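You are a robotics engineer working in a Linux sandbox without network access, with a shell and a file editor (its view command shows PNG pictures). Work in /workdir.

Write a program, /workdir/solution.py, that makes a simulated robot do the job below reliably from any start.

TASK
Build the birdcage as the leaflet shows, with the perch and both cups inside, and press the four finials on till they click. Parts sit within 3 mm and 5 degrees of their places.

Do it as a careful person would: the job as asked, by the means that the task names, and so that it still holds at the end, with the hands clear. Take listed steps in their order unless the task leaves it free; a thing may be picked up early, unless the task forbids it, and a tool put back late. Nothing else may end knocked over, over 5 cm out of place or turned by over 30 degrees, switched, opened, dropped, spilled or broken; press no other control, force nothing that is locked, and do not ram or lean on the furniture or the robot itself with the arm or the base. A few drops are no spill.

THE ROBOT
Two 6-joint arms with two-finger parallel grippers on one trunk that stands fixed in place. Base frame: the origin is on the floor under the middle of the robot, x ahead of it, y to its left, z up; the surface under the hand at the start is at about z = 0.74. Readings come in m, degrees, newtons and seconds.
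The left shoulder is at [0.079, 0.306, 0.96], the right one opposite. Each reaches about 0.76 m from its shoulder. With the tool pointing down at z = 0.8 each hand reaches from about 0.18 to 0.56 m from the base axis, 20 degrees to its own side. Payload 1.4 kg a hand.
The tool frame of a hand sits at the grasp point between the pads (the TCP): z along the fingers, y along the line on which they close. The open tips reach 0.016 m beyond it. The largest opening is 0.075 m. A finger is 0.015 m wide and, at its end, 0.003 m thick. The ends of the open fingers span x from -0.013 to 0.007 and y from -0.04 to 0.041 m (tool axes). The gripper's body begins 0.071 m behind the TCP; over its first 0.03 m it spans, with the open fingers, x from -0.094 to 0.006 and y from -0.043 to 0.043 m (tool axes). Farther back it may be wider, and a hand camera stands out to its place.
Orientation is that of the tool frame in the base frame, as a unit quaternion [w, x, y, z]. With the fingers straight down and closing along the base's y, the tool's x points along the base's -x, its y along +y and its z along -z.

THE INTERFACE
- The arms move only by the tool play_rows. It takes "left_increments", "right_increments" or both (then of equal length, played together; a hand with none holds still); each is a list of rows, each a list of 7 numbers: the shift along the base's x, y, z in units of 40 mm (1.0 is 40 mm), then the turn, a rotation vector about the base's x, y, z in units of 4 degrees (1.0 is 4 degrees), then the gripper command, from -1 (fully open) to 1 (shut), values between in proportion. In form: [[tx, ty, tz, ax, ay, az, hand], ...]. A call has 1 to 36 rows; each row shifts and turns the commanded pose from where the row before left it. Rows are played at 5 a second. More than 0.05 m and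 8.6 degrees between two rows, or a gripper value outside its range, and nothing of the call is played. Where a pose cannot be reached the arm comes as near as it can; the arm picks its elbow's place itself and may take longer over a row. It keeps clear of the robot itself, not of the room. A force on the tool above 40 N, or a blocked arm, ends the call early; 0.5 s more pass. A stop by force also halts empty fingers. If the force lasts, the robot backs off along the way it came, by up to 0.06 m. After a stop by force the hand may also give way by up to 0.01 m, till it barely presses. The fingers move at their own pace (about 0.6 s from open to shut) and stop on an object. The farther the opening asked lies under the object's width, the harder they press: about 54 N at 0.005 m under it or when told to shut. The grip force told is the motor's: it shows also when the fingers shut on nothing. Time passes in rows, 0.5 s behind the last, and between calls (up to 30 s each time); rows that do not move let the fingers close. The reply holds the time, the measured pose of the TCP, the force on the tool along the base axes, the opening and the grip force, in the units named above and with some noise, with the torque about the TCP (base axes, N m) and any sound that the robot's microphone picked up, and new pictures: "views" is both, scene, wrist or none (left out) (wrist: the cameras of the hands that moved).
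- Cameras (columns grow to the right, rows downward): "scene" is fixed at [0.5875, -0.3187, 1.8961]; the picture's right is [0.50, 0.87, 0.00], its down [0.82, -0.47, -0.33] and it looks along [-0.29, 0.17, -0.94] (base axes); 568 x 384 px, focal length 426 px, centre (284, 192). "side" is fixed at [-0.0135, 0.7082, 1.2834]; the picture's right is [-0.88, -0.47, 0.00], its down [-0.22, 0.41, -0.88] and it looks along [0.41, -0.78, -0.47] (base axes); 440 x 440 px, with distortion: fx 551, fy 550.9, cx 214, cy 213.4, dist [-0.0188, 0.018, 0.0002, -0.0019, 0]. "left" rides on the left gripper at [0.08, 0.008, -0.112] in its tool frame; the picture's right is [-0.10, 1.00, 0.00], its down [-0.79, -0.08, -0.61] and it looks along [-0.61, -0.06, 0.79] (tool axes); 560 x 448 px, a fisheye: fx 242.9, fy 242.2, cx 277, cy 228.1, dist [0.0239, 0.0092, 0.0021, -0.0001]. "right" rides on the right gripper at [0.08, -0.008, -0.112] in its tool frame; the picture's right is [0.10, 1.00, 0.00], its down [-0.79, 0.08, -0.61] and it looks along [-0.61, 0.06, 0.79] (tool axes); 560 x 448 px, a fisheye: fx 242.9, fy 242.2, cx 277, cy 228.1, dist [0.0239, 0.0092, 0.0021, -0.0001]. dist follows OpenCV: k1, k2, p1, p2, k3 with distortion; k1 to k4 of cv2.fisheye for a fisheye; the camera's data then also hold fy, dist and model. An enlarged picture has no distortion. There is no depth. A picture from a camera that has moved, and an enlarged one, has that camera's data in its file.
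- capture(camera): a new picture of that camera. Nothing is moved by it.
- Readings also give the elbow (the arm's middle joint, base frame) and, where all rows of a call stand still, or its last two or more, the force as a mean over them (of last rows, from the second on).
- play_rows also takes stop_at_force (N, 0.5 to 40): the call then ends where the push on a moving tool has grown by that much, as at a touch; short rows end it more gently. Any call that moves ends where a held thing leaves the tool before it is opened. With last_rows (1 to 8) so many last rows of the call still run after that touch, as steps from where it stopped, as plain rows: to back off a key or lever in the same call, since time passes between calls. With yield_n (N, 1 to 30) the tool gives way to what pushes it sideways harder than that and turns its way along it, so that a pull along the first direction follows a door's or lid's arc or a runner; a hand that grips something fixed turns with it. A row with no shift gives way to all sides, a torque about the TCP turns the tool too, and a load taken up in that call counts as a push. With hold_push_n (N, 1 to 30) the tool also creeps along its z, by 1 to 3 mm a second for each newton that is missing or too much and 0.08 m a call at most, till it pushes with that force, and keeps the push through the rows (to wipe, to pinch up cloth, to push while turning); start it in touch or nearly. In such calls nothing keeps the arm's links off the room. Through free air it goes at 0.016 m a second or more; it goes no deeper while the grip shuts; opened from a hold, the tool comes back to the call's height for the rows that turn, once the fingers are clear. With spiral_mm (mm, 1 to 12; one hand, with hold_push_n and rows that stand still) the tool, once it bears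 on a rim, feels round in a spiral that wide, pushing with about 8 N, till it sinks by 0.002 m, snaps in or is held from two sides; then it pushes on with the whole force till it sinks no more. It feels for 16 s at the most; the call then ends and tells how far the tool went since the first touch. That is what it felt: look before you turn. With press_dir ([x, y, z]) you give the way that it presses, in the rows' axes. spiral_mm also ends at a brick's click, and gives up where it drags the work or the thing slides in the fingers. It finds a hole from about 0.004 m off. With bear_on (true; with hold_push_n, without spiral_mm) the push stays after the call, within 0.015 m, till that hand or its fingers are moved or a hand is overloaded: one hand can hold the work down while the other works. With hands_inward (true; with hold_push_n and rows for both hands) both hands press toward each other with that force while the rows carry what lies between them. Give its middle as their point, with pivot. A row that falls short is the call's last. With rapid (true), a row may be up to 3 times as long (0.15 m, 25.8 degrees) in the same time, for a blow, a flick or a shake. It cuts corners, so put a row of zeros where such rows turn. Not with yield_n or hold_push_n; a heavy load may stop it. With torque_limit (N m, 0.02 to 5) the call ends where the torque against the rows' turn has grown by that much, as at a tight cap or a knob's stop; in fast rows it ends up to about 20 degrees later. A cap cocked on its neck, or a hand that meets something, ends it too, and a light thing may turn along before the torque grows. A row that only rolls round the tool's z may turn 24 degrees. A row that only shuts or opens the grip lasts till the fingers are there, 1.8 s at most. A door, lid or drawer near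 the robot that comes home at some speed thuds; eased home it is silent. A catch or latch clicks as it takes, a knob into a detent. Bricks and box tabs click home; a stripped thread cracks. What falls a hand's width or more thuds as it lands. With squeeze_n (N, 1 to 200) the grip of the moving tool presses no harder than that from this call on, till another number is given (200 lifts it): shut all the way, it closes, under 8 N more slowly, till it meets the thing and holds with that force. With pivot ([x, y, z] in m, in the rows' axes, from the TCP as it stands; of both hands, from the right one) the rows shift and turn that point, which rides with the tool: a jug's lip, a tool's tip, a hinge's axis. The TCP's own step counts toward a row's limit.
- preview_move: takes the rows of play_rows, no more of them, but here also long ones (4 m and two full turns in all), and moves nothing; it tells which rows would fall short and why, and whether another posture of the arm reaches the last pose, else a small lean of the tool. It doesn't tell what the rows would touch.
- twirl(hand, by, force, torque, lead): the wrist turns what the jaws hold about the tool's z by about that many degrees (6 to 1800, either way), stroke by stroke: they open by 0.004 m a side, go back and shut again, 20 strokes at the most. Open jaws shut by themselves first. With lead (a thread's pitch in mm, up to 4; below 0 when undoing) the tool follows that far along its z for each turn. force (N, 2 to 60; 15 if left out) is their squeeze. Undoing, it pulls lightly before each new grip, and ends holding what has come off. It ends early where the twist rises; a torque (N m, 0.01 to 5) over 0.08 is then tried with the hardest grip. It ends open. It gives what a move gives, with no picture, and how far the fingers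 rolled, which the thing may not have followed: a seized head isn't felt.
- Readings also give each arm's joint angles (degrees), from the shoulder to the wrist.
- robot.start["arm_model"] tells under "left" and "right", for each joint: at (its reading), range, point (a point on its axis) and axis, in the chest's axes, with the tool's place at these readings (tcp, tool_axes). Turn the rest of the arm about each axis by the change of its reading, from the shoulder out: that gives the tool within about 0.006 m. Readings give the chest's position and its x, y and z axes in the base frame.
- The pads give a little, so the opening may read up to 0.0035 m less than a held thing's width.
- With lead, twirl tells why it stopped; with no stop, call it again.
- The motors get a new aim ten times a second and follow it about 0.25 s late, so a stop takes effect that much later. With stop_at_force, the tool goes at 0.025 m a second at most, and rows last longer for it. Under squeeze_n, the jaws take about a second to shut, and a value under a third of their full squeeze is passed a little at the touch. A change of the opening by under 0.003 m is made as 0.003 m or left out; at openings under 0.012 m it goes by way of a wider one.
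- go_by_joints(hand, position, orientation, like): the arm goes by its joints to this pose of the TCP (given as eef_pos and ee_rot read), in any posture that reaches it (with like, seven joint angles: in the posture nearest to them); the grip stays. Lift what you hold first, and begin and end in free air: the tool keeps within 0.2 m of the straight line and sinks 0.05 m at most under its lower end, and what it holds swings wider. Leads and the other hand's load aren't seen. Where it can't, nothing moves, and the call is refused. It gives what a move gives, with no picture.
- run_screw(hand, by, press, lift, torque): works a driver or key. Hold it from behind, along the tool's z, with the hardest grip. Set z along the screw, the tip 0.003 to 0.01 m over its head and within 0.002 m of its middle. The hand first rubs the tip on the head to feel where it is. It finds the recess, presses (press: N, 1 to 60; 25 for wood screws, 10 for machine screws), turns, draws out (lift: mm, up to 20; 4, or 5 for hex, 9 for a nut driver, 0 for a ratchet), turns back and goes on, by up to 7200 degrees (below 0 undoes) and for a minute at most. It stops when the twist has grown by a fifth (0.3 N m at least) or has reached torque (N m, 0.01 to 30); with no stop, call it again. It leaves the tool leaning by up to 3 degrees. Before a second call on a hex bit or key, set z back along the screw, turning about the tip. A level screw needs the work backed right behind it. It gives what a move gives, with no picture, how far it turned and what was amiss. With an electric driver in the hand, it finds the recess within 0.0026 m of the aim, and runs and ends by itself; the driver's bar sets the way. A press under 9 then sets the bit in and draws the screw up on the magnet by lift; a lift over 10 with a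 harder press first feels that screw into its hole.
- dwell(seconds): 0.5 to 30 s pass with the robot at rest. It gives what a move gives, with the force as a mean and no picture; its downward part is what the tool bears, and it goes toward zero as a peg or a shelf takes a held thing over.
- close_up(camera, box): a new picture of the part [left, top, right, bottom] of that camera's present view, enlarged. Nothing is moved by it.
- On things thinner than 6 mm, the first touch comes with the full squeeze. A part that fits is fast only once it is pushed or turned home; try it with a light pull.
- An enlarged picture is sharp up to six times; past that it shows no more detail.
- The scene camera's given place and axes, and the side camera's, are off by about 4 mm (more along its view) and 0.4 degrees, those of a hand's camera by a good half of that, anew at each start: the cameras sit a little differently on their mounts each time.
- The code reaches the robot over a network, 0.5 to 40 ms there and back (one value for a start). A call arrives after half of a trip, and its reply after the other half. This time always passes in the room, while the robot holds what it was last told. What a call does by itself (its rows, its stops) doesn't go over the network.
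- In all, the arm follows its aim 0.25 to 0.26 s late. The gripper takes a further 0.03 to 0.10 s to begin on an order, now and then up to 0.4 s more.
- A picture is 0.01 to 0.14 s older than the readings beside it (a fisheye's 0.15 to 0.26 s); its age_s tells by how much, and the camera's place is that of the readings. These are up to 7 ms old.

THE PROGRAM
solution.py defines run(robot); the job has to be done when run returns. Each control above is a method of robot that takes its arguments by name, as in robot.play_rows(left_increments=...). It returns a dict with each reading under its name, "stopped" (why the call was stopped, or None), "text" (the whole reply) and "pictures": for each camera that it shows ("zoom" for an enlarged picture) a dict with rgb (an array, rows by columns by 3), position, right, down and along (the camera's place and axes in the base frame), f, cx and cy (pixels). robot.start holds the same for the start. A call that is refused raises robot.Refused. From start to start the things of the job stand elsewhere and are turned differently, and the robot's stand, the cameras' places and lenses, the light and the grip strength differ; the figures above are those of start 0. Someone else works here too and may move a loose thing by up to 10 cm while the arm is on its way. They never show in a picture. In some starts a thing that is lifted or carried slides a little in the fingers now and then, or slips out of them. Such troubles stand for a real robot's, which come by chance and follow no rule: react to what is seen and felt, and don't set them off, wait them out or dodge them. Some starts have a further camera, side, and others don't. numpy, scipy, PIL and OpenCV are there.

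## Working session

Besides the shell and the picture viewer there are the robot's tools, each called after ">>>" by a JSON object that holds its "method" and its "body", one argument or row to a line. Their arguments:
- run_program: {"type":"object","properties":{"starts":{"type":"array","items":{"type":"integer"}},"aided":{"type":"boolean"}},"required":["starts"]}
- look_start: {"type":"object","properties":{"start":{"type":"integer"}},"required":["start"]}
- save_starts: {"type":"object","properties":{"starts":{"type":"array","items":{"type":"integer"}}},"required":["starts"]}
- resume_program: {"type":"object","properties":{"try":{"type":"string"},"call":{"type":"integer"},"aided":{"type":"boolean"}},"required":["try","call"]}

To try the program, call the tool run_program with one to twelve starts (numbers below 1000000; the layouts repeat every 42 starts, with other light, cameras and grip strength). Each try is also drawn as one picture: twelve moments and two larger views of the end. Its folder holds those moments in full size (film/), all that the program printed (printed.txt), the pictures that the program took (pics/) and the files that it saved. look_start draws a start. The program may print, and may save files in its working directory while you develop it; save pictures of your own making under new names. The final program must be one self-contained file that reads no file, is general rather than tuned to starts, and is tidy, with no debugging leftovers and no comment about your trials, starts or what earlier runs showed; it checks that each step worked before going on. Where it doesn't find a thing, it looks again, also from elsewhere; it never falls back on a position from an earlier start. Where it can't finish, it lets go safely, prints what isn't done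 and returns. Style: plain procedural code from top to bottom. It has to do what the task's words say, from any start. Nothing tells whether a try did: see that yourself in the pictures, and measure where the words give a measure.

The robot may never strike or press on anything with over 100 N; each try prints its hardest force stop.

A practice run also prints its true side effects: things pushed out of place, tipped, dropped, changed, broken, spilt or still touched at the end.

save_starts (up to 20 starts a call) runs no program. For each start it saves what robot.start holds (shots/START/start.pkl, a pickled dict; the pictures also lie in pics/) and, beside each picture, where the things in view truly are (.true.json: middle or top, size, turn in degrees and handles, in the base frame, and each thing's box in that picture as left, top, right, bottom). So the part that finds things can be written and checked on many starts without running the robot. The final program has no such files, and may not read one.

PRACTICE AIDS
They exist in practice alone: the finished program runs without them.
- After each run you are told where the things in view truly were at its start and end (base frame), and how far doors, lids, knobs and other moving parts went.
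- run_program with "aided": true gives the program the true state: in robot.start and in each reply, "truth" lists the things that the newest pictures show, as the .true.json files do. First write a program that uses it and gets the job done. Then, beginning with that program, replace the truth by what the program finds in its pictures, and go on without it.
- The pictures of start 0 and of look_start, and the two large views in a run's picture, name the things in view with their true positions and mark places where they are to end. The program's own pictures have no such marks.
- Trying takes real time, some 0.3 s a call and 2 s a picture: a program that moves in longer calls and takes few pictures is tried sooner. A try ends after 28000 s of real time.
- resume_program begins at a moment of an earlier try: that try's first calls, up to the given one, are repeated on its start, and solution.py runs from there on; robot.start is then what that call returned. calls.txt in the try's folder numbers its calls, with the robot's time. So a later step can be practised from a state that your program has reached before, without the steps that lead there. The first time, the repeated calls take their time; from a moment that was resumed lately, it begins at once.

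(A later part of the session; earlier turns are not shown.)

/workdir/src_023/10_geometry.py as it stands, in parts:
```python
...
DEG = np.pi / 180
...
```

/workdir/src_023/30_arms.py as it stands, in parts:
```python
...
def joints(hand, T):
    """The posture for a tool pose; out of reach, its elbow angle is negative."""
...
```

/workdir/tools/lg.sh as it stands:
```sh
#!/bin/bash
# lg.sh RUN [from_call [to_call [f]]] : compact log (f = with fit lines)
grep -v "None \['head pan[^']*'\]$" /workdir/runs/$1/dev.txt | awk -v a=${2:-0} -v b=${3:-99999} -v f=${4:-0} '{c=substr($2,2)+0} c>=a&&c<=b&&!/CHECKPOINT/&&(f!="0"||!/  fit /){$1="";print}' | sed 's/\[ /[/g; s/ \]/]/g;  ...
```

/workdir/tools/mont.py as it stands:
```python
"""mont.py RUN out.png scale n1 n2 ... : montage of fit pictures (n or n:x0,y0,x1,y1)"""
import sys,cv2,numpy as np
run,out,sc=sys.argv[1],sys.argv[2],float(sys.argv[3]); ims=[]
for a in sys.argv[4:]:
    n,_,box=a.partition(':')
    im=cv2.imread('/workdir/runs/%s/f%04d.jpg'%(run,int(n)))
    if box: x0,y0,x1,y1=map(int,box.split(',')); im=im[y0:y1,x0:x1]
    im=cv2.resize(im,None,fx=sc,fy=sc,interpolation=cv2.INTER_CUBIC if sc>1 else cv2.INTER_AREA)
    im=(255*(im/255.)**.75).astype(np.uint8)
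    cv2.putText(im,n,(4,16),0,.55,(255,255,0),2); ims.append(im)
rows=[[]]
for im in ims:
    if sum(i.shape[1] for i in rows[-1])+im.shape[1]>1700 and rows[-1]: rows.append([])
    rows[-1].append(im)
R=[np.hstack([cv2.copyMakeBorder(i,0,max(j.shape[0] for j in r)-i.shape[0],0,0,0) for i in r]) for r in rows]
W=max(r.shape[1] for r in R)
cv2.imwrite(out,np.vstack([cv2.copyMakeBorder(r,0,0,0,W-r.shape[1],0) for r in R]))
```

View /workdir/my/a.png

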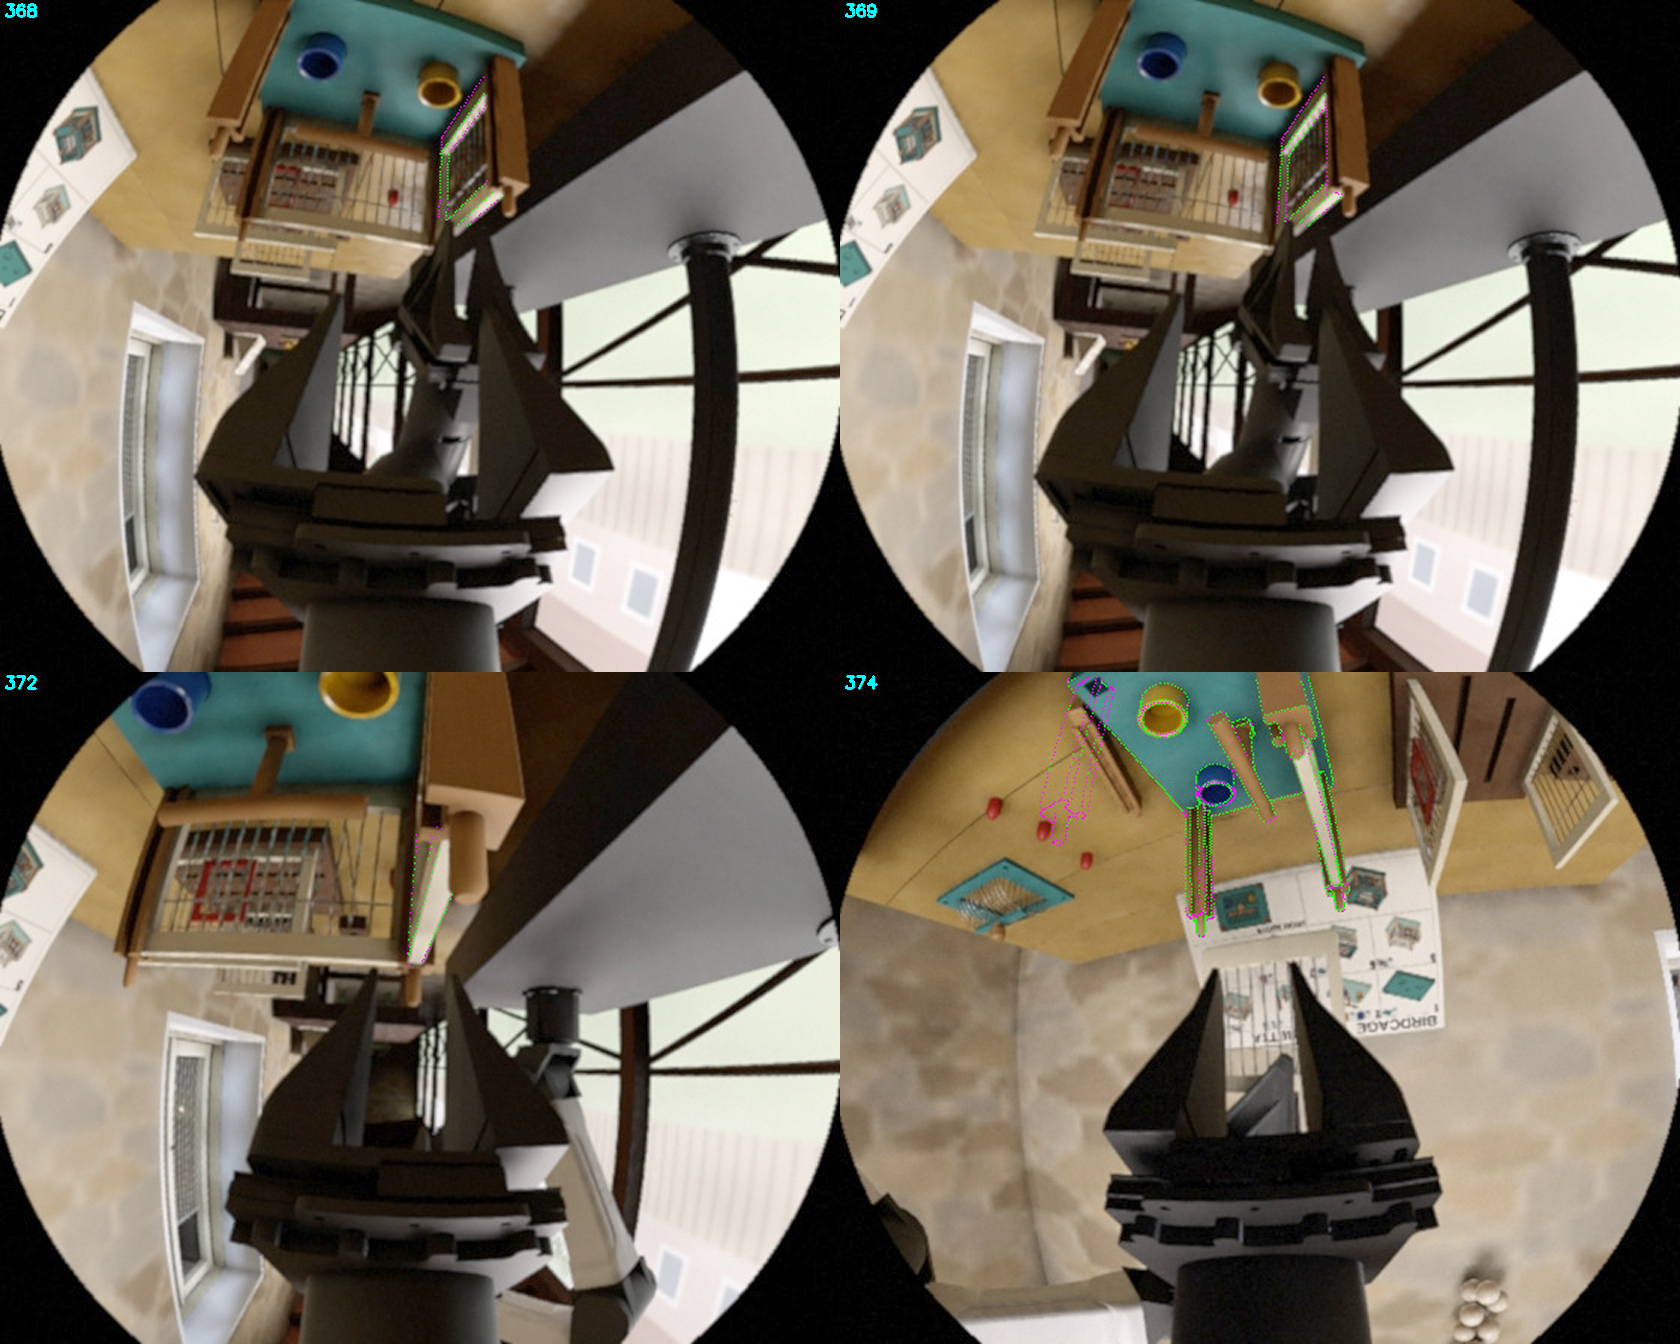

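```bash
cd /workdir; W=260 tools/lg.sh 023_start103 505 590 f | grep -v "locate<see_cage" | cut -c1-260 | head -70
```

```text
#506 fit 374 locate<see ['short panel'] x1 share .78 n 598 [-.4 .1 -.6] [0 -0 .3]
#508 fit 375 locate<see ['short panel'] x1 share .81 n 168 [.2 -.5 .6] [0 -0 0]
#512 held .007 [.1 .2 -.6]
#514 WATCH True [51 -28 126 36 -16 14] eye [137 -262 273]
#516 fit 378 seen<see_load ['short panel'] x2 share .76 n 328 [-.2 1.5 1.3] [.1 .1 -.4]
#521 fit 381 seen<see_load ['short panel'] x4 share .46 n 472 [-.6 -4.5 -4.1] [.1 .1 .3]
#521 fit 382 seen<<genexpr> ['short panel'] x4 share .50 n 479 [-.5 -5.1 -4.1] [-.2 -.1 0]
#521 fit 383 seen<<genexpr> ['short panel'] x4 share .45 n 491 [.4 -4.6 .7] [0 -.6 -0]
#521 fit 384 seen<<genexpr> ['short panel'] x4 share .47 n 492 [.4 -5 10.4] [-.2 -.6 0]
#521 fit 385 miss<g ['post'] x4 share .77 n 646 [.1 -.1 0] [-0 -0 .6]
#521 miss [-1.56 -1.71 0] ['post 2'] [-1.6 -1.7 22.4] [-.2 -.2 .6] F [.9 -.2 -.1]
#522 WATCH True [51 -28 126 36 -16 14] eye [137 -260 273]
#524 fit 389 seen<see_load ['short panel'] x2 share .60 n 326 [.3 8.6 .2] [2 0 -.5]
#524 fit 390 seen<<genexpr> ['short panel'] x2 share .72 n 352 [-.4 10 -13.9] [2.5 .5 -.4]
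#524 fit 391 seen<<genexpr> ['short panel'] x2 share .72 n 352 [-.4 10 -5.9] [2.5 .5 -.3]
#524 fit 392 seen<<genexpr> ['short panel'] x2 share .71 n 354 [-.4 10.1 4] [2.6 .5 -.3]
#524 SLID short panel 2 [-.4 10 -15.9] [2.5 .5 -.3]
#525 !! play_rows None ['left hand out of reach, approached as far as the arm can: row 24 (row 24: joint 4 at its end (1 is at the shoulder); short by .008 m and .0 degrees)']
#525 TROUBLE the left arm was stopped: out of reach
#526 WATCH True [51 -28 126 36 -16 14] eye [137 -260 273]
#528 fit 397 seen<see_load ['short panel'] x2 share .50 n 305 [.2 -2.9 11.8] [1 -.7 .1]
#528 fit 398 seen<<genexpr> ['short panel'] x2 share .51 n 305 [.2 -3 13.7] [1.1 -.8 .1]
#528 fit 399 seen<<genexpr> ['short panel'] x2 share .50 n 381 [-.3 -23.3 2.5] [-5.2 0 .5]
#528 fit 400 seen<<genexpr> ['short panel'] x2 share .51 n 385 [-.1 -22.9 9.7] [-4.8 -.1 .4]
#533 fit 403 seen<see_load ['short panel'] x4 share .49 n 489 [.4 -6.6 -1.2] [-1.1 -.4 .3]
#533 fit 404 seen<<genexpr> ['short panel'] x4 share .57 n 528 [-0 -9.3 -6.8] [-2.7 -.2 .4]
#533 fit 405 seen<<genexpr> ['short panel'] x4 share .58 n 528 [-0 -9.4 1.1] [-2.8 -.2 .4]
#533 fit 406 seen<<genexpr> ['short panel'] x4 share .53 n 538 [-.3 -9.2 7.8] [-2.8 .1 .4]
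#533 SLID short panel 2 [-0 -9.4 -8.9] [-2.8 -.2 .4]
#533 fit 407 miss<g ['post'] x4 share .85 n 627 [.3 -0 -0] [-0 -.1 .5]
#533 miss [.46 -.92 0] ['post 2'] [.4 -.9 11.2] [-3.4 .6 .1] F [-2.6 1.6 -2.9]
#534 !! play_rows None ["left hand out of reach, approached as far as the arm can: row 3 (row 3: the arm can't take that pose from this posture; short by .01 m and 2.0 degrees)"]
#534 TROUBLE the left arm was stopped: out of reach
#536 fit 408 locate<set_down ['rack'] x1 share .78 n 413 [1.2 .3 -.3] [-.1 -.1 .5]
#536 fit 409 seen<see_load ['short panel'] x1 share .85 n 129 [1.4 -0 .4] [.1 -.3 0]
#549 LETGO short panel 2 [.4 -.7 -22.4] [-.4 .1 -0] [-2.3 .5 4.1]
#553 fit 410 locate<see ['short panel'] x1 share .97 n 143 [.9 -.5 .7] [.2 -0 -0]
#553 TAKE short panel 2 left 2.22 [-15 17 125 0 11 -10]>[-35 39 82 35 -37 47] to [413 -45 764]/-91
#556 fit 411 locate<see ['short panel'] x1 share .71 n 574 [-.8 -1.2 .4] [-.2 -.1 -.7]
#558 fit 412 locate<see ['short panel'] x1 share .94 n 128 [-.3 .8 -.3] [.1 -0 .6]
#561 held .007 [.9 -.1 -2.3]
#563 WATCH True [52 -29 127 35 -16 14] eye [137 -264 272]
#565 fit 415 seen<see_load ['short panel'] x2 share .78 n 343 [.5 .5 .5] [.3 -.4 -.3]
#570 fit 419 seen<see_load ['short panel'] x4 share .52 n 442 [-.8 -3.6 -1.2] [.1 .2 .3]
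#570 fit 420 seen<<genexpr> ['short panel'] x4 share .56 n 435 [-.9 -5.8 2] [-1.1 .5 .5]
#570 fit 421 seen<<genexpr> ['short panel'] x4 share .58 n 455 [-.9 -4.6 4.1] [-.5 .3 .2]
#570 fit 422 seen<<genexpr> ['short panel'] x4 share .46 n 504 [-.2 -3 -.2] [.2 -0 .2]
#570 SLID short panel 2 [-.9 -4.6 -5.9] [-.5 .3 .2]
#570 fit 423 miss<g ['post'] x4 share .85 n 564 [.4 -0 -.2] [-0 .1 .5]
#570 miss [3.25 -6.83 0] ['post 2'] [3.7 -6.7 30.3] [-2 -.9 .5] F [5.4 -3.2 1.6]
#571 !! play_rows None ['left hand out of reach, approached as far as the arm can: row 1 (row 1: joint 4 at its end (1 is at the shoulder); short by .006 m and .0 degrees)']
#571 TROUBLE the left arm was stopped: out of reach
#572 WATCH True [52 -29 127 35 -16 14] eye [137 -263 272]
#574 fit 429 seen<see_load ['short panel'] x2 share .49 n 335 [.3 2.9 -4.8] [1.5 -.1 -.1]
#574 fit 430 seen<<genexpr> ['short panel'] x2 share .48 n 339 [.5 2.8 -5] [-.6 -.1 -.4]
#574 fit 431 seen<<genexpr> ['short panel'] x2 share .50 n 344 [.5 3.1 .5] [.5 -.1 -.3]
#574 fit 432 seen<<genexpr> ['short panel'] x2 share .54 n 351 [.5 18.6 .4] [5.6 .8 -.3]
#575 !! play_rows None ['left hand out of reach, approached as far as the arm can: row 8 (row 8: joint 4 at its end (1 is at the shoulder); short by .01 m and .0 degrees)']
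#575 TROUBLE the left arm was stopped: out of reach
#575 TROUBLE the left arm was stopped: out of reach
#577 fit 433 locate<set_down ['rack'] x1 share .79 n 503 [1.9 1.9 .8] [0 -.2 .5]
#577 fit 434 seen<see_load ['short panel'] x1 share .83 n 118 [-3.1 .6 -.1] [.1 1.1 .1]
#586 LETGO short panel 2 [1.1 -1.4 -5.6] [-.2 -.3 .2] [.2 -.3 4]
#590 cpu 130.334724933
```

```bash
cd /workdir; cat src/70_planning.py src/25_parts.py
```

```text
# ---------------------------------------------------------------- choosing grasps and places

HOVER = 0.05        # how far over a thing the open hand stops to look at it
CLEAR = 0.025       # how far over its seat's mouth a part is brought
TILTS = np.array([pointing(0, tilt) for tilt in np.arange(-180, 180, 5) * DEG])


def grasps_of(name, T, askew=False):
    """Tool poses in a thing's frame that close about level and come from above while it stands at T.

    Askew, they take no heed of how it is turned."""
    grip, upright = grip_of(name), turn(-rotation_of(T) * bool(askew))
    yaws = np.array([shift(grip['point']) @ upright @ turn(yaw * Z) for yaw in grip['yaws']])
    grasps = np.vstack(yaws[:, None] @ TILTS @ shift(-grip['pad']))
    tools = T @ grasps
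    return grasps[(np.abs(tools[:, 2, 1]) < 0.27) & (tools[:, 2, 2] < -0.55)]


def ease(hand, tools, height):
    """How well tool poses, and the way up from them, suit an arm; below -5 they cannot be taken."""
    free = np.minimum(leeway(posture(hand, tools)), leeway(posture(hand, shift(height * Z) @ tools)))
    tilt = np.arctan2(-tools[..., 2, 0], -tools[..., 2, 2])
    score = np.minimum(free / (25 * DEG), 1) - 0.5 * (tilt / (45 * DEG) - 0.25) ** 2 - 2 * np.abs(tools[..., 2, 1])
    return np.where((free > 4 * DEG) & (np.abs(tilt) < 56 * DEG), score, -9)


def roominess(hand, tools, height, opening, bodies):
    """The same for the room round the hand."""
    lifts = np.array([shift(h * Z) for h in np.linspace(0, height, int(height / 0.03) + 2)])
    room = room_for(hand, posture(hand, lifts[:, None] @ tools), opening, bodies).min(0)
    return np.where(room > 2.5 * MM, np.minimum(room / (8 * MM), 1), -9)


def shunned(tools):
    """How like these tool poses are to grasps that have failed."""
    return sum(np.exp(-((tools - T) ** 2 * [1, 1, 1, 600]).sum((-1, -2)) / 0.6) for T in SPOILT)


def plan_move(name, goals, drop, costs=0.0, askew=0.0):
    """The best hand, grasp and goal for lifting a thing and lowering it by so much to a goal.

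    Askew is how much wider the hand opens in order to pinch it whichever way it lies."""
    start, goals, opening, plans = THINGS[name], np.array(goals), grip_of(name)['opening'] + askew, []
    for hand in ARMS:
        grasps = grasps_of(name, start, askew)
        grasps = grasps[ease(hand, start @ grasps, HOVER) > -5]
        score = ease(hand, goals[:, None] @ grasps, drop) - np.reshape(costs, (-1, 1))
        score += ease(hand, start @ grasps, HOVER) - np.minimum(0.7 * shunned(start @ grasps), 2.5)
        useful = np.nonzero(score.max(0) > -5)[0]
        if not len(useful):
            continue
        bodies = obstacles(name) if name == 'floor' else obstacles()
        score[:, useful] += roominess(hand, start @ grasps[useful], HOVER, opening, bodies)
        order = np.argsort(-score, axis=None)[:min((score > -4).sum(), 3000)]
        for first in range(0, len(order), 200):
            goal, grasp = np.unravel_index(order[first:first + 200], score.shape)
            total = score[goal, grasp] + roominess(hand, goals[goal] @ grasps[grasp], drop, opening, obstacles(name))
            k = total.argmax()
            if total[k] > -4:
                plans.append({'score': total[k], 'name': name, 'hand': hand, 'grasp': grasps[grasp[k]],
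                              'goal': goals[goal[k]], 'askew': askew})
                break
    return best_of(plans)


def best_of(plans):
    return max(filter(None, plans), key=lambda plan: plan['score'], default=None)


def approach_of(name):
    """How high over its seat a part arrives: a panel has to pass the posts' pins too."""
    return grip_of(name)['depth'] + CLEAR + (0.015 if name in PANELS else 0)


def reach(name, floors):
    """For floor poses and each of a part's seats, how well the best grasp suits both taking and fitting."""
    goals = floors[:, None, None] @ SEATS[kind_of(name)]
    result = np.full(goals.shape[:3], -9.0)
    for hand in ARMS:
        grasps = grasps_of(name, THINGS[name])
        taking = ease(hand, THINGS[name] @ grasps, HOVER)
        for grasp, score in zip(grasps[taking > -5], taking[taking > -5]):
            result = np.maximum(result, np.minimum(score, ease(hand, goals @ grasp, approach_of(name))))
    return result.max(-1)


def worst_reach(names, floors, free):
    """How well like parts can be shared out among these seats, judged by the hardest one."""
    table = [reach(name, floors) for name in names]
    return np.max([np.min([np.ones(len(floors))] + [row[:, k] for row, k in zip(table, order)], 0)
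                   for order in itertools.permutations(free, len(names))], 0)


def free_seats(name):
    taken = [T[:3, 3] for T in PLACED.values()] + [np.ones(3)]
    return [k for k, seat in enumerate(SEATS[kind_of(name)]) if norm(taken - seat[0, :3, 3]).min() > MM]


@contextlib.contextmanager
def imagining(floor, placed):
    """Plan as if the floor lay at this pose with these further parts, as {name: seat}, built in."""
    saved = dict(THINGS), dict(PLACED)
    PLACED.update(placed)
    THINGS.update({name: floor @ seat for name, seat in PLACED.items()}, floor=floor)
    yield
    for table, entries in zip((THINGS, PLACED), saved):
        table.clear()
        table.update(entries)


def rehearse(names, known):
    """Plans that fit all these parts, in the order whose hardest move is the easiest; none if they cannot be."""
    key = tuple((name, *free_seats(name)) for name in names)
    if key not in known:
        orders, floor = [], THINGS['floor']
        for name, k in [(name, k) for name in names for k in free_seats(name)]:
            plan = plan_move(name, floor @ SEATS[kind_of(name)][k], approach_of(name))
            if plan:
                with imagining(floor, {name: inv(floor) @ plan['goal']}):
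                    orders.append([plan] + rehearse([like for like in names if like != name], known))
        known[key] = max((plans for plans in orders if len(plans) == len(names)), key=merit, default=[])
    return known[key]


def merit(plans):
    scores = [plan['score'] for plan in plans] or [-9]
    return min(scores) + 0.1 * np.mean(scores)


def footprint(T, margin):
    """The floor's place and the room round it, as a body."""
    return bulk(((-106 - margin, -81 - margin, 0), (106 + margin, 81 + margin, 200))), T


def floor_places():
    """Poses in front of the robot where the floor would be clear of all big things."""
    floors = np.array([place(x, y, TABLE, yaw * DEG) for x in np.arange(0.28, 0.43, 0.02)
                       for y in np.arange(-0.2, 0.15, 0.02) for yaw in range(0, 360, 15)])
    balls = carried(floors, part_balls(SHAPES['floor']))
    room = gap(balls, bodies_of(name for name in THINGS if name not in ['floor', *CUPS, *FINIALS]))
    return floors[(room > 0.018) & (balls[..., 0].min(1) > 0.215)]


def rehearse_cage(floor):
    """The merit of the hardest step of building the cage on a floor that lies at this pose."""
    placed, merits = {}, []
    for step in (['perch'], POSTS, PANELS[:3], ['door panel'], ['roof']):
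        with imagining(floor, placed):
            plans = rehearse(step, {})
        placed.update({plan['name']: inv(floor) @ plan['goal'] for plan in plans})
        merits.append(merit(plans))
    return min(merits)


def work_place():
    """Where the floor should lie so that the arms can bring every part to its seat."""
    floors = floor_places()
    score = worst_reach(POSTS, floors, range(4))
    best = np.argsort(-score)[:150]
    floors, score = floors[best], score[best]
    for names in (['perch'], ['long panel'], ['door panel'], ['short panel 1', 'short panel 2'], ['roof']):
        score = np.minimum(score, worst_reach(names, floors, range(len(names))))
    score = np.minimum(score, [handiness(FINIALS[0], shift(-0.25 * Y) @ T[None], T)[0] for T in floors])
    score += [0.1 * np.clip((plan_move('floor', [T], 0.03) or {'score': 0})['score'] / 3, 0, 1) for T in floors]
    rehearsed = []
    for k in np.argsort(-score)[:10]:
        rehearsed.append((rehearse_cage(floors[k]), k))
        if max(rehearsed)[0] > 3.7 - 0.15 * len(rehearsed):
            break
    if max(rehearsed)[0] < -5:
        raise Trouble('there is no place to build the cage')
    return floors[max(rehearsed)[1]]


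def plan_floor(goal):
    """Bring the floor to its place, or as near to it as one grasp allows."""
    floors = floor_places()
    floors = floors[gap(carried(floors, part_balls(SHAPES['floor'])), bodies_of(CUPS + FINIALS)) > 0.012]
    costs = 1.5 + 4 * norm(floors[:, :3, 3] - goal[:3, 3]) + 0.7 * norm(floors[:, :3, 0] - goal[:3, 0])
    return plan_move('floor', [goal, *floors], 0.03, np.r_[0, costs])


def handiness(name, spots, floor):
    """How well a round part could be brought from each of these spots to the hardest of its seats."""
    grasps = np.array([[shift(grip_of(name)['point']) @ pointing(yaw * DEG, tilt * DEG) for yaw in range(0, 360, 30)]
                       for tilt in (0, 15, 30, 45)])
    result = []
    for hand in ARMS:
        taking = ease(hand, spots[:, None, None] @ grasps, HOVER).max(-1)
        fitting = ease(hand, floor @ SEATS[kind_of(name)][:, :1, None] @ grasps, approach_of(name)).max(-1)
        result.append(np.minimum(taking[:, None], fitting).max(-1))
    return np.max(result, 0).min(-1)


def room_round(name, floor):
    """What a small part has to keep out of: a cup the floor's place, a finial also the cage's shadow."""
    return footprint(floor, 70 if name in FINIALS else 15)


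def lies(name):
    return THINGS[name][2, 2] < 0.7


def awkward(name, floor):
    """Whether a cup or a finial has to be moved before it can be fitted."""
    T = THINGS[name]
    near = gap(carried(T, part_balls(shape_of(name))), [room_round(name, floor)]) < 0
    return lies(name) or near or footing(name, T)[2, 3] > TABLE or handiness(name, T[None], floor)[0] < 0.2


def plan_aside(name, floor):
    """Stand a cup or a finial on an open, handy spot; a finial that is hard to stand up is first laid handier."""
    spots = np.array([place(x, y, TABLE) for x in np.arange(0.24, 0.56, 0.04) for y in np.arange(-0.6, 0.45, 0.04)])
    balls = carried(spots, np.array([[0, 0, 0, 0.03]]))
    room = gap(balls, bodies_of(thing for thing in THINGS if thing != name))
    free = (room > 0.012) & (gap(balls, [room_round(name, floor)]) > 0)
    spots, room = spots[free], room[free]
    cost = 0.5 * norm(spots[:, :3, 3] - THINGS[name][:3, 3]) + 8 * np.maximum(0.04 - room, 0)
    cost += np.minimum(2 * (0.7 - np.minimum(handiness(name, spots, floor), 0.7)), 2)
    spots = np.vstack(spots[:, None] @ [turn(yaw * DEG * Z) for yaw in range(0, 360, 30)])
    cost = np.repeat(cost, 12)
    leans = np.array([0, 10, 20] if lies(name) else [0]) * DEG
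    rests = np.array([shift(lying(name)[2, 3] * np.sin(lean) * Z) @ turn(lean * Y) for lean in leans])
    plan = plan_move(name, np.vstack(spots[:, None] @ rests), 0.03, np.ravel(cost[:, None] + 2 * leans))
    if not lies(name) or plan and plan['score'] > 1.5:
        return plan
    grasps, laid = grasps_of(name, lying(name)), spots @ lying(name)
    grasps = grasps[(rests[-1] @ grasps)[:, 2, 2] < -0.55]
    handy = np.max([np.minimum(ease(hand, laid[:, None] @ grasps, HOVER),
                               ease(hand, (spots @ rests[-1])[:, None] @ grasps, 0.03)).max(-1) for hand in ARMS], 0)
    cost += 2 * (1 - np.maximum(handy, -1)) + (norm(spots[:, :3, 3] - THINGS[name][:3, 3]) < 0.05)
    return best_of([plan, plan_move(name, laid, 0.03, cost)]) or plan_move(name, laid, 0.03, cost, 0.011)


def plan_pull(goal):
    """Where the floor cannot be gripped: how to draw it nearer by a recess, along a line through its middle."""
    floor, bodies, plans = THINGS['floor'], obstacles('floor'), []
    turns = np.array([pointing(yaw * DEG, tilt * DEG) for yaw in ROUND for tilt in (0, 10, 20, 30, 40)])
    for (x, y), length, hand in itertools.product(RECESSES.values(), (-0.1, -0.06, 0.06, 0.1), ARMS):
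        way = floor[:3, :3] @ unit(np.array([x, y, 0.0])) * length
        if gap(carried(shift(way) @ floor, part_balls(SHAPES['floor'])), bodies[1:]) < 0.01:
            continue
        tools = shift(apply(floor, (x * MM, y * MM, (FLOOR_TOP - 6) * MM))) @ turns @ shift(-FINGERTIP)
        score = np.min([ease(hand, T, HOVER) + roominess(hand, T, HOVER, 0, bodies)
                        for T in (tools, shift(way) @ tools)], 0)
        if score.max() > -4:
            plans.append({'score': score.max() + 30 * way @ unit(goal[:3, 3] - floor[:3, 3]), 'hand': hand,
                          'hook': inv(floor) @ tools[score.argmax()], 'way': way})
    return best_of(plans)


# ---------------------------------------------------------------- the kit (in mm)

CORNERS = [(-90, -65), (90, -65), (90, 65), (-90, 65)]    # of the floor, whose +y is the perch's side
PERCH_HOLE = (0, 18)
RECESSES = {'seed cup': (-50, -28), 'water cup': (50, -28)}
FLOOR_TOP, RECESS_DEPTH, POST_HEIGHT, PANEL_HEIGHT, ROOF_PLATE = 24, 8, 130, 128, 8


def floor_shape():
    part = shape()
    box(part, (-106, -81, 0), (106, 81, FLOOR_TOP), 'teal')
    for x, y in CORNERS:
        square_hole(part, x, y, FLOOR_TOP, 15, 'teal')
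    square_hole(part, *PERCH_HOLE, FLOOR_TOP, 13, 'teal')
    for x, y in RECESSES.values():
        circle(part, (x, y, FLOOR_TOP), 18.5, (0, 1), (-1, 0), 'teal', 40)
    return finish(part, ((-106, -81, 0), (106, 81, FLOOR_TOP)))


def post_shape():
    """From its shoulder up; the grooves face +x and +y."""
    part, g, top = shape(), 4.5, POST_HEIGHT
    rim = [(-10, -10), (10, -10), (10, -g), (5, -g), (5, g), (10, g), (10, 10), (g, 10), (g, 5), (-g, 5),
           (-g, 10), (-10, 10)]
    outline(part, rim, top, Z, 'wood', 1.5)
    for i in (0, 1, 5, 6, 10, 11):
        a, b = (np.array([*rim[(i + k) % 12], 0.0]) for k in (0, 1))
        edge(part, a, b, -Z, unit(np.cross(b - a, Z)), 'tenon', 0.7)
    for i in (0, 1, 2, 5, 6, 7, 10, 11):
        a, b, c = (np.array([*rim[(i + k) % 12], 0.0]) for k in (-1, 0, 1))
        edge(part, b, b + top * Z, unit(np.cross(b - a, Z)), unit(np.cross(c - b, Z)), 'wood', 4)
    for low, high in (((-10, -10), (5, 5)), ((-10, -10), (10, -g)), ((-10, -10), (-g, 10)), ((g, g), (10, 10))):
        box(part, (*low, 0), (*high, top))
    box(part, (-7, -7, -14.2), (7, 7, 0), 'tenon', 1.5, ('+z', '-z'))      # down to its chamfer
    outline(part, [(-7, -7), (7, -7), (7, 7), (-7, 7)], -14.2, -Z, 'tenon', 0.5)
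    turned(part, (0, 0, top), [(4, 0), (4, 17.5), (2.4, 20)], 'wood')
    circle(part, (0, 0, top + 20), 2.4, (0, 1), (0.8, 0.6), 'wood', 8)
    return finish(part, ((-10, -10, 0), (10, 10, top)), ((-7, -7, -16), (7, 7, 0)), ((-4, -4, top), (4, 4, top + 20)))


def panel_shape(width):
    part, h, top = shape(), width / 2, PANEL_HEIGHT
    box(part, (-h, -4, top - 14), (h, 4, top), 'cream', 4, ('-x', '+x'))
    box(part, (-h, -4, 0), (h, 4, 22), 'cream', 4, ('-x', '+x'))
    for k in (-1, 1):
        box(part, (min(k * h, k * (h - 10)), -4, 0), (max(k * h, k * (h - 10)), 4, top), 'cream', 4, ('-z', '+z'))
        edge(part, (k * h, -4, top), (k * h, 4, top), k * X, Z, 'cream', 2)
        edge(part, (k * h, -4, 0), (k * h, 4, 0), k * X, -Z, 'cream', 2)
    return finish(part, ((-h, -4, 0), (h, 4, top)))


def perch_shape():
    """From its shoulder up; the bar runs along x."""
    part = shape()
    box(part, (-6, -6, -15), (6, 6, 0), 'wood', 1.5, ('+z',))
    box(part, (-8, -8, 0), (8, 8, 7), 'wood', 2)
    turned(part, (0, 0, 0), [(6, 7), (6, 59.5)], 'wood', Z, 3)
    turned(part, (0, 0, 59.5), [(6.5, -58), (6.5, 58)], 'wood', X, 4)
    for k in (-1, 1):
        circle(part, (58 * k, 0, 59.5), 6.5, (0, k), (1, 0), 'wood', 16, X)
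    return finish(part, ((-7, -7, -15), (7, 7, 53)), ((-58, -6, 53), (58, 6, 66)))


def cup_shape(colour):
    part = shape()
    turned(part, (0, 0, 0), [(18, 1.5), (18, 31)], colour, step=3)
    circle(part, (0, 0, 1.5), 18, (0, -1), (1, 0), colour, 48)
    circle(part, (0, 0, 31), 18, (0.7, 0.7), (1, 0), colour, 48)
    circle(part, (0, 0, 32), 17, (-0.45, 0.89), (0.7, 0.7), colour, 40)
    circle(part, (0, 0, 31), 15, (-0.45, 0.89), (-1, 0), colour, 40)
    return finish(part, ((-16, -16, 0), (16, 16, 32)))


def roof_shape():
    part = shape()
    box(part, (-103, -78, 0), (103, 78, ROOF_PLATE), 'teal')
    for x, y in CORNERS:
        circle(part, (x, y, ROOF_PLATE), 4.5, (0, 1), (-1, 0), 'teal', 16)
    turned(part, (0, 0, 0), [(13, 62), (13, 76), (8, 81)], 'wood')
    circle(part, (0, 0, 81), 8, (0, 1), (0.7, 0.7), 'wood', 16)
    solid(part, [(x, y, z) for x in (-68, 68) for y, z in ((-54, 8), (54, 8), (-7, 52), (7, 52))])
    return finish(part, ((-103, -78, 0), (103, 78, ROOF_PLATE)), ((-68, -50, 8), (68, 50, 26)),
                  ((-68, -30, 26), (68, 30, 44)), ((-68, -7, 44), (68, 7, 52)), ((-11, -11, 52), (11, 11, 81)))


def finial_shape():
    part = shape()
    turned(part, (0, 0, 0), [(9, 0), (9, 15), (6.3, 21.3), (1.9, 25)], 'red', step=0.8)
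    circle(part, (0, 0, 0), 9, (0, -1), (1, 0), 'red', 40)
    circle(part, (0, 0, 15), 9, (0.92, 0.39), (1, 0), 'red', 40)
    circle(part, (0, 0, 21.3), 6.3, (0.64, 0.77), (0.92, 0.39), 'red', 24)
    circle(part, (0, 0, 25), 1.9, (0, 1), (0.7, 0.7), 'red', 6)
    return finish(part, ((-8, -8, 0), (8, 8, 23)))


def rack_shape():
    """The panels' rack with the posts' holder and the perch's stand, from under the first panel."""
    part = shape()
    blocks = [((-96, -15, 0), (96, 153, 18.5)), ((-36, 180, 0), (56, 268, 22)), ((-127, 192, 0), (-83, 236, 22))]
    for low, high in blocks:
        box(part, low, high, 'brown', 5)
    return finish(part, *blocks)


def leaflet_shape():
    """The leaning card, from the middle of its foot."""
    part, face = shape(), unit(np.array([-271, 0, 140.0]))
    solid(part, [(x, y, z) for x, z in ((0, 0), (140, 271), (142, 0)) for y in (-212, 212)])
    edge(part, (0, -212, 0), (0, 212, 0), face, -Z, 'cream', 8)
    for k in (-1, 1):
        edge(part, (0, 212 * k, 0), (140, 212 * k, 271), face, k * Y, 'cream', 8)
    return finish(part, *[((z * 0.48 - 4, -218, z), (220, 218, z + 30)) for z in range(0, 290, 30)])


def finger_shape(half):
    """Both fingers in the tool's frame at this half opening."""
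    part = shape()
    front = [(6.37, 2.6, 14.58), (6.37, 5.28, 0), (6.37, 7.43, -12), (6.37, 13.74, -27), (6.37, 23.3, -50)]
    back = [(-4.51, 0, 14.58), (-17.54, 0, 0), (-27.98, 0, -17), (-38.29, 0, -33), (-80, 0, -50)]
    for side in (1, -1):
        a, b = ([(x, side * (half + y), z) for x, y, z in rim] for rim in (front, back))
        solid(part, a + b + [(x, side * half, z) for x, _, z in a])
        for k in range(4):
            edge(part, a[k], a[k + 1], X, side * Y, 'black', 1.5)
        for k in range(3):
            edge(part, b[k], b[k + 1], -side * Y, unit(Z - X), 'black', 1.5)
        edge(part, b[0], (6.37, side * half, 14.58), -side * Y, Z, 'black', 1.5)
        edge(part, a[0], (6.37, side * half, 14.58), X, Z, 'black', 1.5)
    return finish(part)


SHAPES = {'floor': floor_shape(), 'rack': rack_shape(), 'roof': roof_shape(), 'perch': perch_shape(),
          'post': post_shape(), 'finial': finial_shape(), 'seed cup': cup_shape('yellow'),
          'water cup': cup_shape('blue'), 'door panel': panel_shape(169), 'long panel': panel_shape(169),
          'short panel': panel_shape(119), 'leaflet': leaflet_shape()}
IN_RACK = {'door panel': place(0, 0, 0.006), 'long panel': place(0, 0.046, 0.006),
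           'short panel 1': place(0, 0.092, 0.006), 'short panel 2': place(0, 0.138, 0.006),
           'post 1': place(-0.018, 0.198, 0.022, -90 * DEG), 'post 2': place(-0.018, 0.25, 0.022, -90 * DEG),
           'post 3': place(0.038, 0.198, 0.022, -90 * DEG), 'post 4': place(0.038, 0.25, 0.022, -90 * DEG),
           'perch': place(-0.105, 0.214, 0.022, 90 * DEG)}

CUPS = list(RECESSES)
POSTS = [f'post {k}' for k in (1, 2, 3, 4)]
PANELS = ['long panel', 'short panel 1', 'short panel 2', 'door panel']
FINIALS = [f'finial {k}' for k in (1, 2, 3, 4)]
PEGGED = ['perch', *POSTS]       # these stand on a tenon, and topple unless it is in its hole
ROUND = range(0, 360, 15)


def seats(spots, z, yaws):
    return np.array([[place(x * MM, y * MM, z * MM, yaw * DEG) for yaw in yaws] for x, y in spots])


# Where each kind of part belongs on the floor, as the leaflet shows it: per seat, the ways it may be turned.
ROOF_LEVEL = FLOOR_TOP + POST_HEIGHT
SEATS = {**{name: seats([spot], FLOOR_TOP - RECESS_DEPTH, ROUND) for name, spot in RECESSES.items()},
         'perch': seats([PERCH_HOLE], FLOOR_TOP, (0, 180)),
         'post': np.vstack([seats([corner], FLOOR_TOP, [90 * k]) for k, corner in enumerate(CORNERS)]),
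         'long panel': seats([(0, 65)], FLOOR_TOP, (0, 180)), 'door panel': seats([(0, -65)], FLOOR_TOP, (0, 180)),
         'short panel': seats([(-90, 0), (90, 0)], FLOOR_TOP, (90, 270)),
         'roof': seats([(0, 0)], ROOF_LEVEL, (0, 180)), 'finial': seats(CORNERS, ROOF_LEVEL + ROOF_PLATE, ROUND)}

# Per kind: the gripped point, the yaws to grip it from, where the pads meet it, its width there, the opening
# to come with, how high to lift it, how far it slides into its seat (mm and degrees), and the squeeze (N).
GRIPS = {'floor': ((0, -28, 20.5), (90, 270), (1, 0, 11), 63, 75, 30, 0, 200),
         'cup': ((0, 0, 20), ROUND, (-2, 0, 6), 36, 56, 30, RECESS_DEPTH, 30),
         'perch': ((0, 0, 59), (0, 180), (-5, 0, -4), 13, 34, 35, 15, 200),
         'post': ((0, 0, 108), (0, 90, 180, 270), (-4, 0, 0), 20, 38, 35, 16, 200),
         'panel': ((0, 0, 121), (0, 180), (-7, 0, -6), 8, 28, 40, POST_HEIGHT, 200),
         'roof': ((0, 0, 69), ROUND, (-3, 0, 4), 26, 50, 30, 20, 200),
         'finial': ((0, 0, 9), ROUND, (1, 0, 11), 18, 32, 30, 12, 200)}


def kind_of(name):
    return name.rstrip(' 1234')


def shape_of(name):
    return SHAPES[kind_of(name)]


def grip_of(name):
    point, yaws, pad, width, opening, lift, depth, squeeze = GRIPS[kind_of(name).split()[-1]]
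    return {'point': np.array(point) * MM, 'yaws': np.array(yaws) * DEG, 'pad': np.array(pad) * MM, 'width': width * MM,
            'opening': opening * MM, 'lift': lift * MM, 'depth': depth * MM, 'squeeze': squeeze}


def lying(name):
    """A round part on its side, with its top toward x."""
    grip = grip_of(name)
    return shift(grip['width'] / 2 * Z) @ turn(90 * DEG * Y) @ shift(-grip['point'])
```

```bash
cd /workdir; python3 tools/mont.py 023_start103 my/a.png 0.75 378 382 390 421; W=200 tools/lg.sh 023_start103 500 512 | head -5; python3 - <<'E'
import pickle,numpy as np
np.set_printoptions(precision=1,suppress=True,linewidth=200)
exec(open('/workdir/tools/dev.py').read())
np.set_printoptions(precision=1,suppress=True,linewidth=200)
M=pickle.load(open('/workdir/runs/023_start103/moves.pkl','rb'))
for c,m in M:
    if 509<=c<=535:
        a,r,F,Q=m['left']; print(c,joints('left',a)/DEG,joints('left',r)/DEG,r[:3,3]*1000,F)
E
sed -n 1,75p src/30_arms.py
```

```text
#503 SITS short panel 1
#503 TAKE short panel 2 left 2.92 [-15 17 125 -0 10 -9]>[-34 39 83 35 -37 48] to [413 -44 764]/-91
#512 held .007 [.1 .2 -.6]
# ---------------------------------------------------------------- the arms

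SIDE = {'left': 1, 'right': -1}
LOWEST = np.array([-140, -88, 27, -88, -88, -118]) * DEG
HIGHEST = np.array([140, 118, 175, 88, 88, 118]) * DEG
LINKS = [(2, 1, (0.06, 0, 0.96)), (1, 1, (0.02, 0, 0)), (1, 1, (0, 0, 0.264)), (1, 1, (-0.06, 0, 0.245)),
         (0, -1, (0, 0, 0.074)), (2, 1, (0, 0, 0))]      # axis, its sense, place on the link before
WRIST_TO_TOOL = shift(0.044, 0, 0.1663)
STIFFNESS = np.array([400, 400, 400, 40, 25, 25])       # of the joints, N m per radian
WIDEST = 0.075
FINGERTIP = np.array([0.002, 0, 0.015])                 # in the tool's frame


def frames(hand, q):
    """The frames of the six joints and of the tool, for one posture or many."""
    q = np.asarray(q)
    T, result = shift(0, 0.3 * SIDE[hand], 0), []
    for k, (axis, sense, offset) in enumerate(LINKS):
        step = np.tile(shift(offset), q.shape[:-1] + (1, 1))
        i, j = (axis + 1) % 3, (axis + 2) % 3
        step[..., i, i] = step[..., j, j] = np.cos(q[..., k])
        step[..., j, i] = sense * np.sin(q[..., k])
        step[..., i, j] = -step[..., j, i]
        T = T @ step
        result.append(T)
    return result + [T @ WRIST_TO_TOOL]


def joints(hand, T):
    """The posture for a tool pose; out of reach, its elbow angle is negative."""
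    x, z = T[..., :3, 0], T[..., :3, 2]
    wrist = (T @ inv(WRIST_TO_TOOL))[..., :3, 3] - [0.06, 0.3 * SIDE[hand], 0.96]
    azimuth = np.arctan2(wrist[..., 1], wrist[..., 0])
    c, s = np.cos(azimuth), np.sin(azimuth)
    pitch = np.arctan2(z[..., 0] * c + z[..., 1] * s, z[..., 2]) % (2 * np.pi)
    yaw = np.arcsin(np.clip(z[..., 1] * c - z[..., 0] * s, -1, 1))
    ahead = np.stack([np.cos(pitch) * c, np.cos(pitch) * s, -np.sin(pitch)], -1)
    roll = np.arctan2((ahead * np.cross(x, z)).sum(-1), (ahead * x).sum(-1))
    out = np.hypot(wrist[..., 0], wrist[..., 1]) - 0.02 - 0.074 * np.sin(pitch)
    up = wrist[..., 2] - 0.074 * np.cos(pitch)
    upper, fore = 0.264, np.hypot(0.06, 0.245)
    cosine = (out ** 2 + up ** 2 - upper ** 2 - fore ** 2) / (2 * upper * fore)
    bent = np.arccos(np.clip(cosine, -1, 1))
    shoulder = np.arctan2(out, up) - np.arctan2(fore * np.sin(bent), upper + fore * np.cos(bent))
    elbow = np.where(cosine > 1, -cosine, bent + np.arctan2(0.06, 0.245))
    return np.stack([azimuth, shoulder, elbow, pitch - shoulder - elbow, yaw, roll], -1)


def leeway(q):
    """How far a posture is from the joints' limits."""
    return np.minimum(q - LOWEST, HIGHEST - q).min(-1)


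def pointing(yaw, tilt=0.0):
    """The tool pointing down, with its camera looking toward yaw and its fingers tilted that way."""
    return turn(yaw * Z) @ turn(-tilt * Y) @ np.diag([-1.0, 1, -1, 1])


def hand_balls(hand, opening):
    """Balls (x, y, z, radius) that fill the fingers but for their very tips, the body and the camera."""
    rows = [(6, 2, -10, 4, 3), (0, 2.7, -15, 4, 3), (-9, 3.5, -20, 3, 3), (-19, 5, -25, 1, 3),
            (-32, 8, -36, -2, 3), (-46, 11, -62, -5, 4), (-62, 13, -80, -7, 4)]
    balls = [(x, side * (opening / MM / 2 + r), z, r) for z, r, back, front, count in rows
             for x in np.linspace(back, front, count) for side in (1, -1)]
    balls += [(x, y, -85, 17) for x in (-78, -44, -10) for y in (-28, 0, 28)]
    balls += [(-44, 0, -110, 38), (-44, 0, -140, 42), (-44, 0, -170, 50)]
    balls += [(78, 8 * SIDE[hand], -118, 23), (50, 0, -128, 14), (20, 0, -128, 14)]
    return np.array(balls) * MM


def arm_balls(hand, q):
    """Balls along the upper arm, the forearm and the wrist with its motor, for many postures."""
    links = frames(hand, q)
    f = [T[..., :3, 3] for T in links]
    middles = [f[a] + s * (f[a + 1] - f[a]) for a in (1, 2) for s in (0.25, 0.5, 0.75, 1)] + [(f[3] + f[4]) / 2]Traceback (most recent call last):
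  File "<stdin>", line 3, in <module>
  File "<string>", line 4, in <module>
  File "/workdir/tools/mont.py", line 3, in <module>
    run,out,sc=sys.argv[1],sys.argv[2],float(sys.argv[3]); ims=[]
               ~~~~~~~~^^^
IndexError: list index out of range
```

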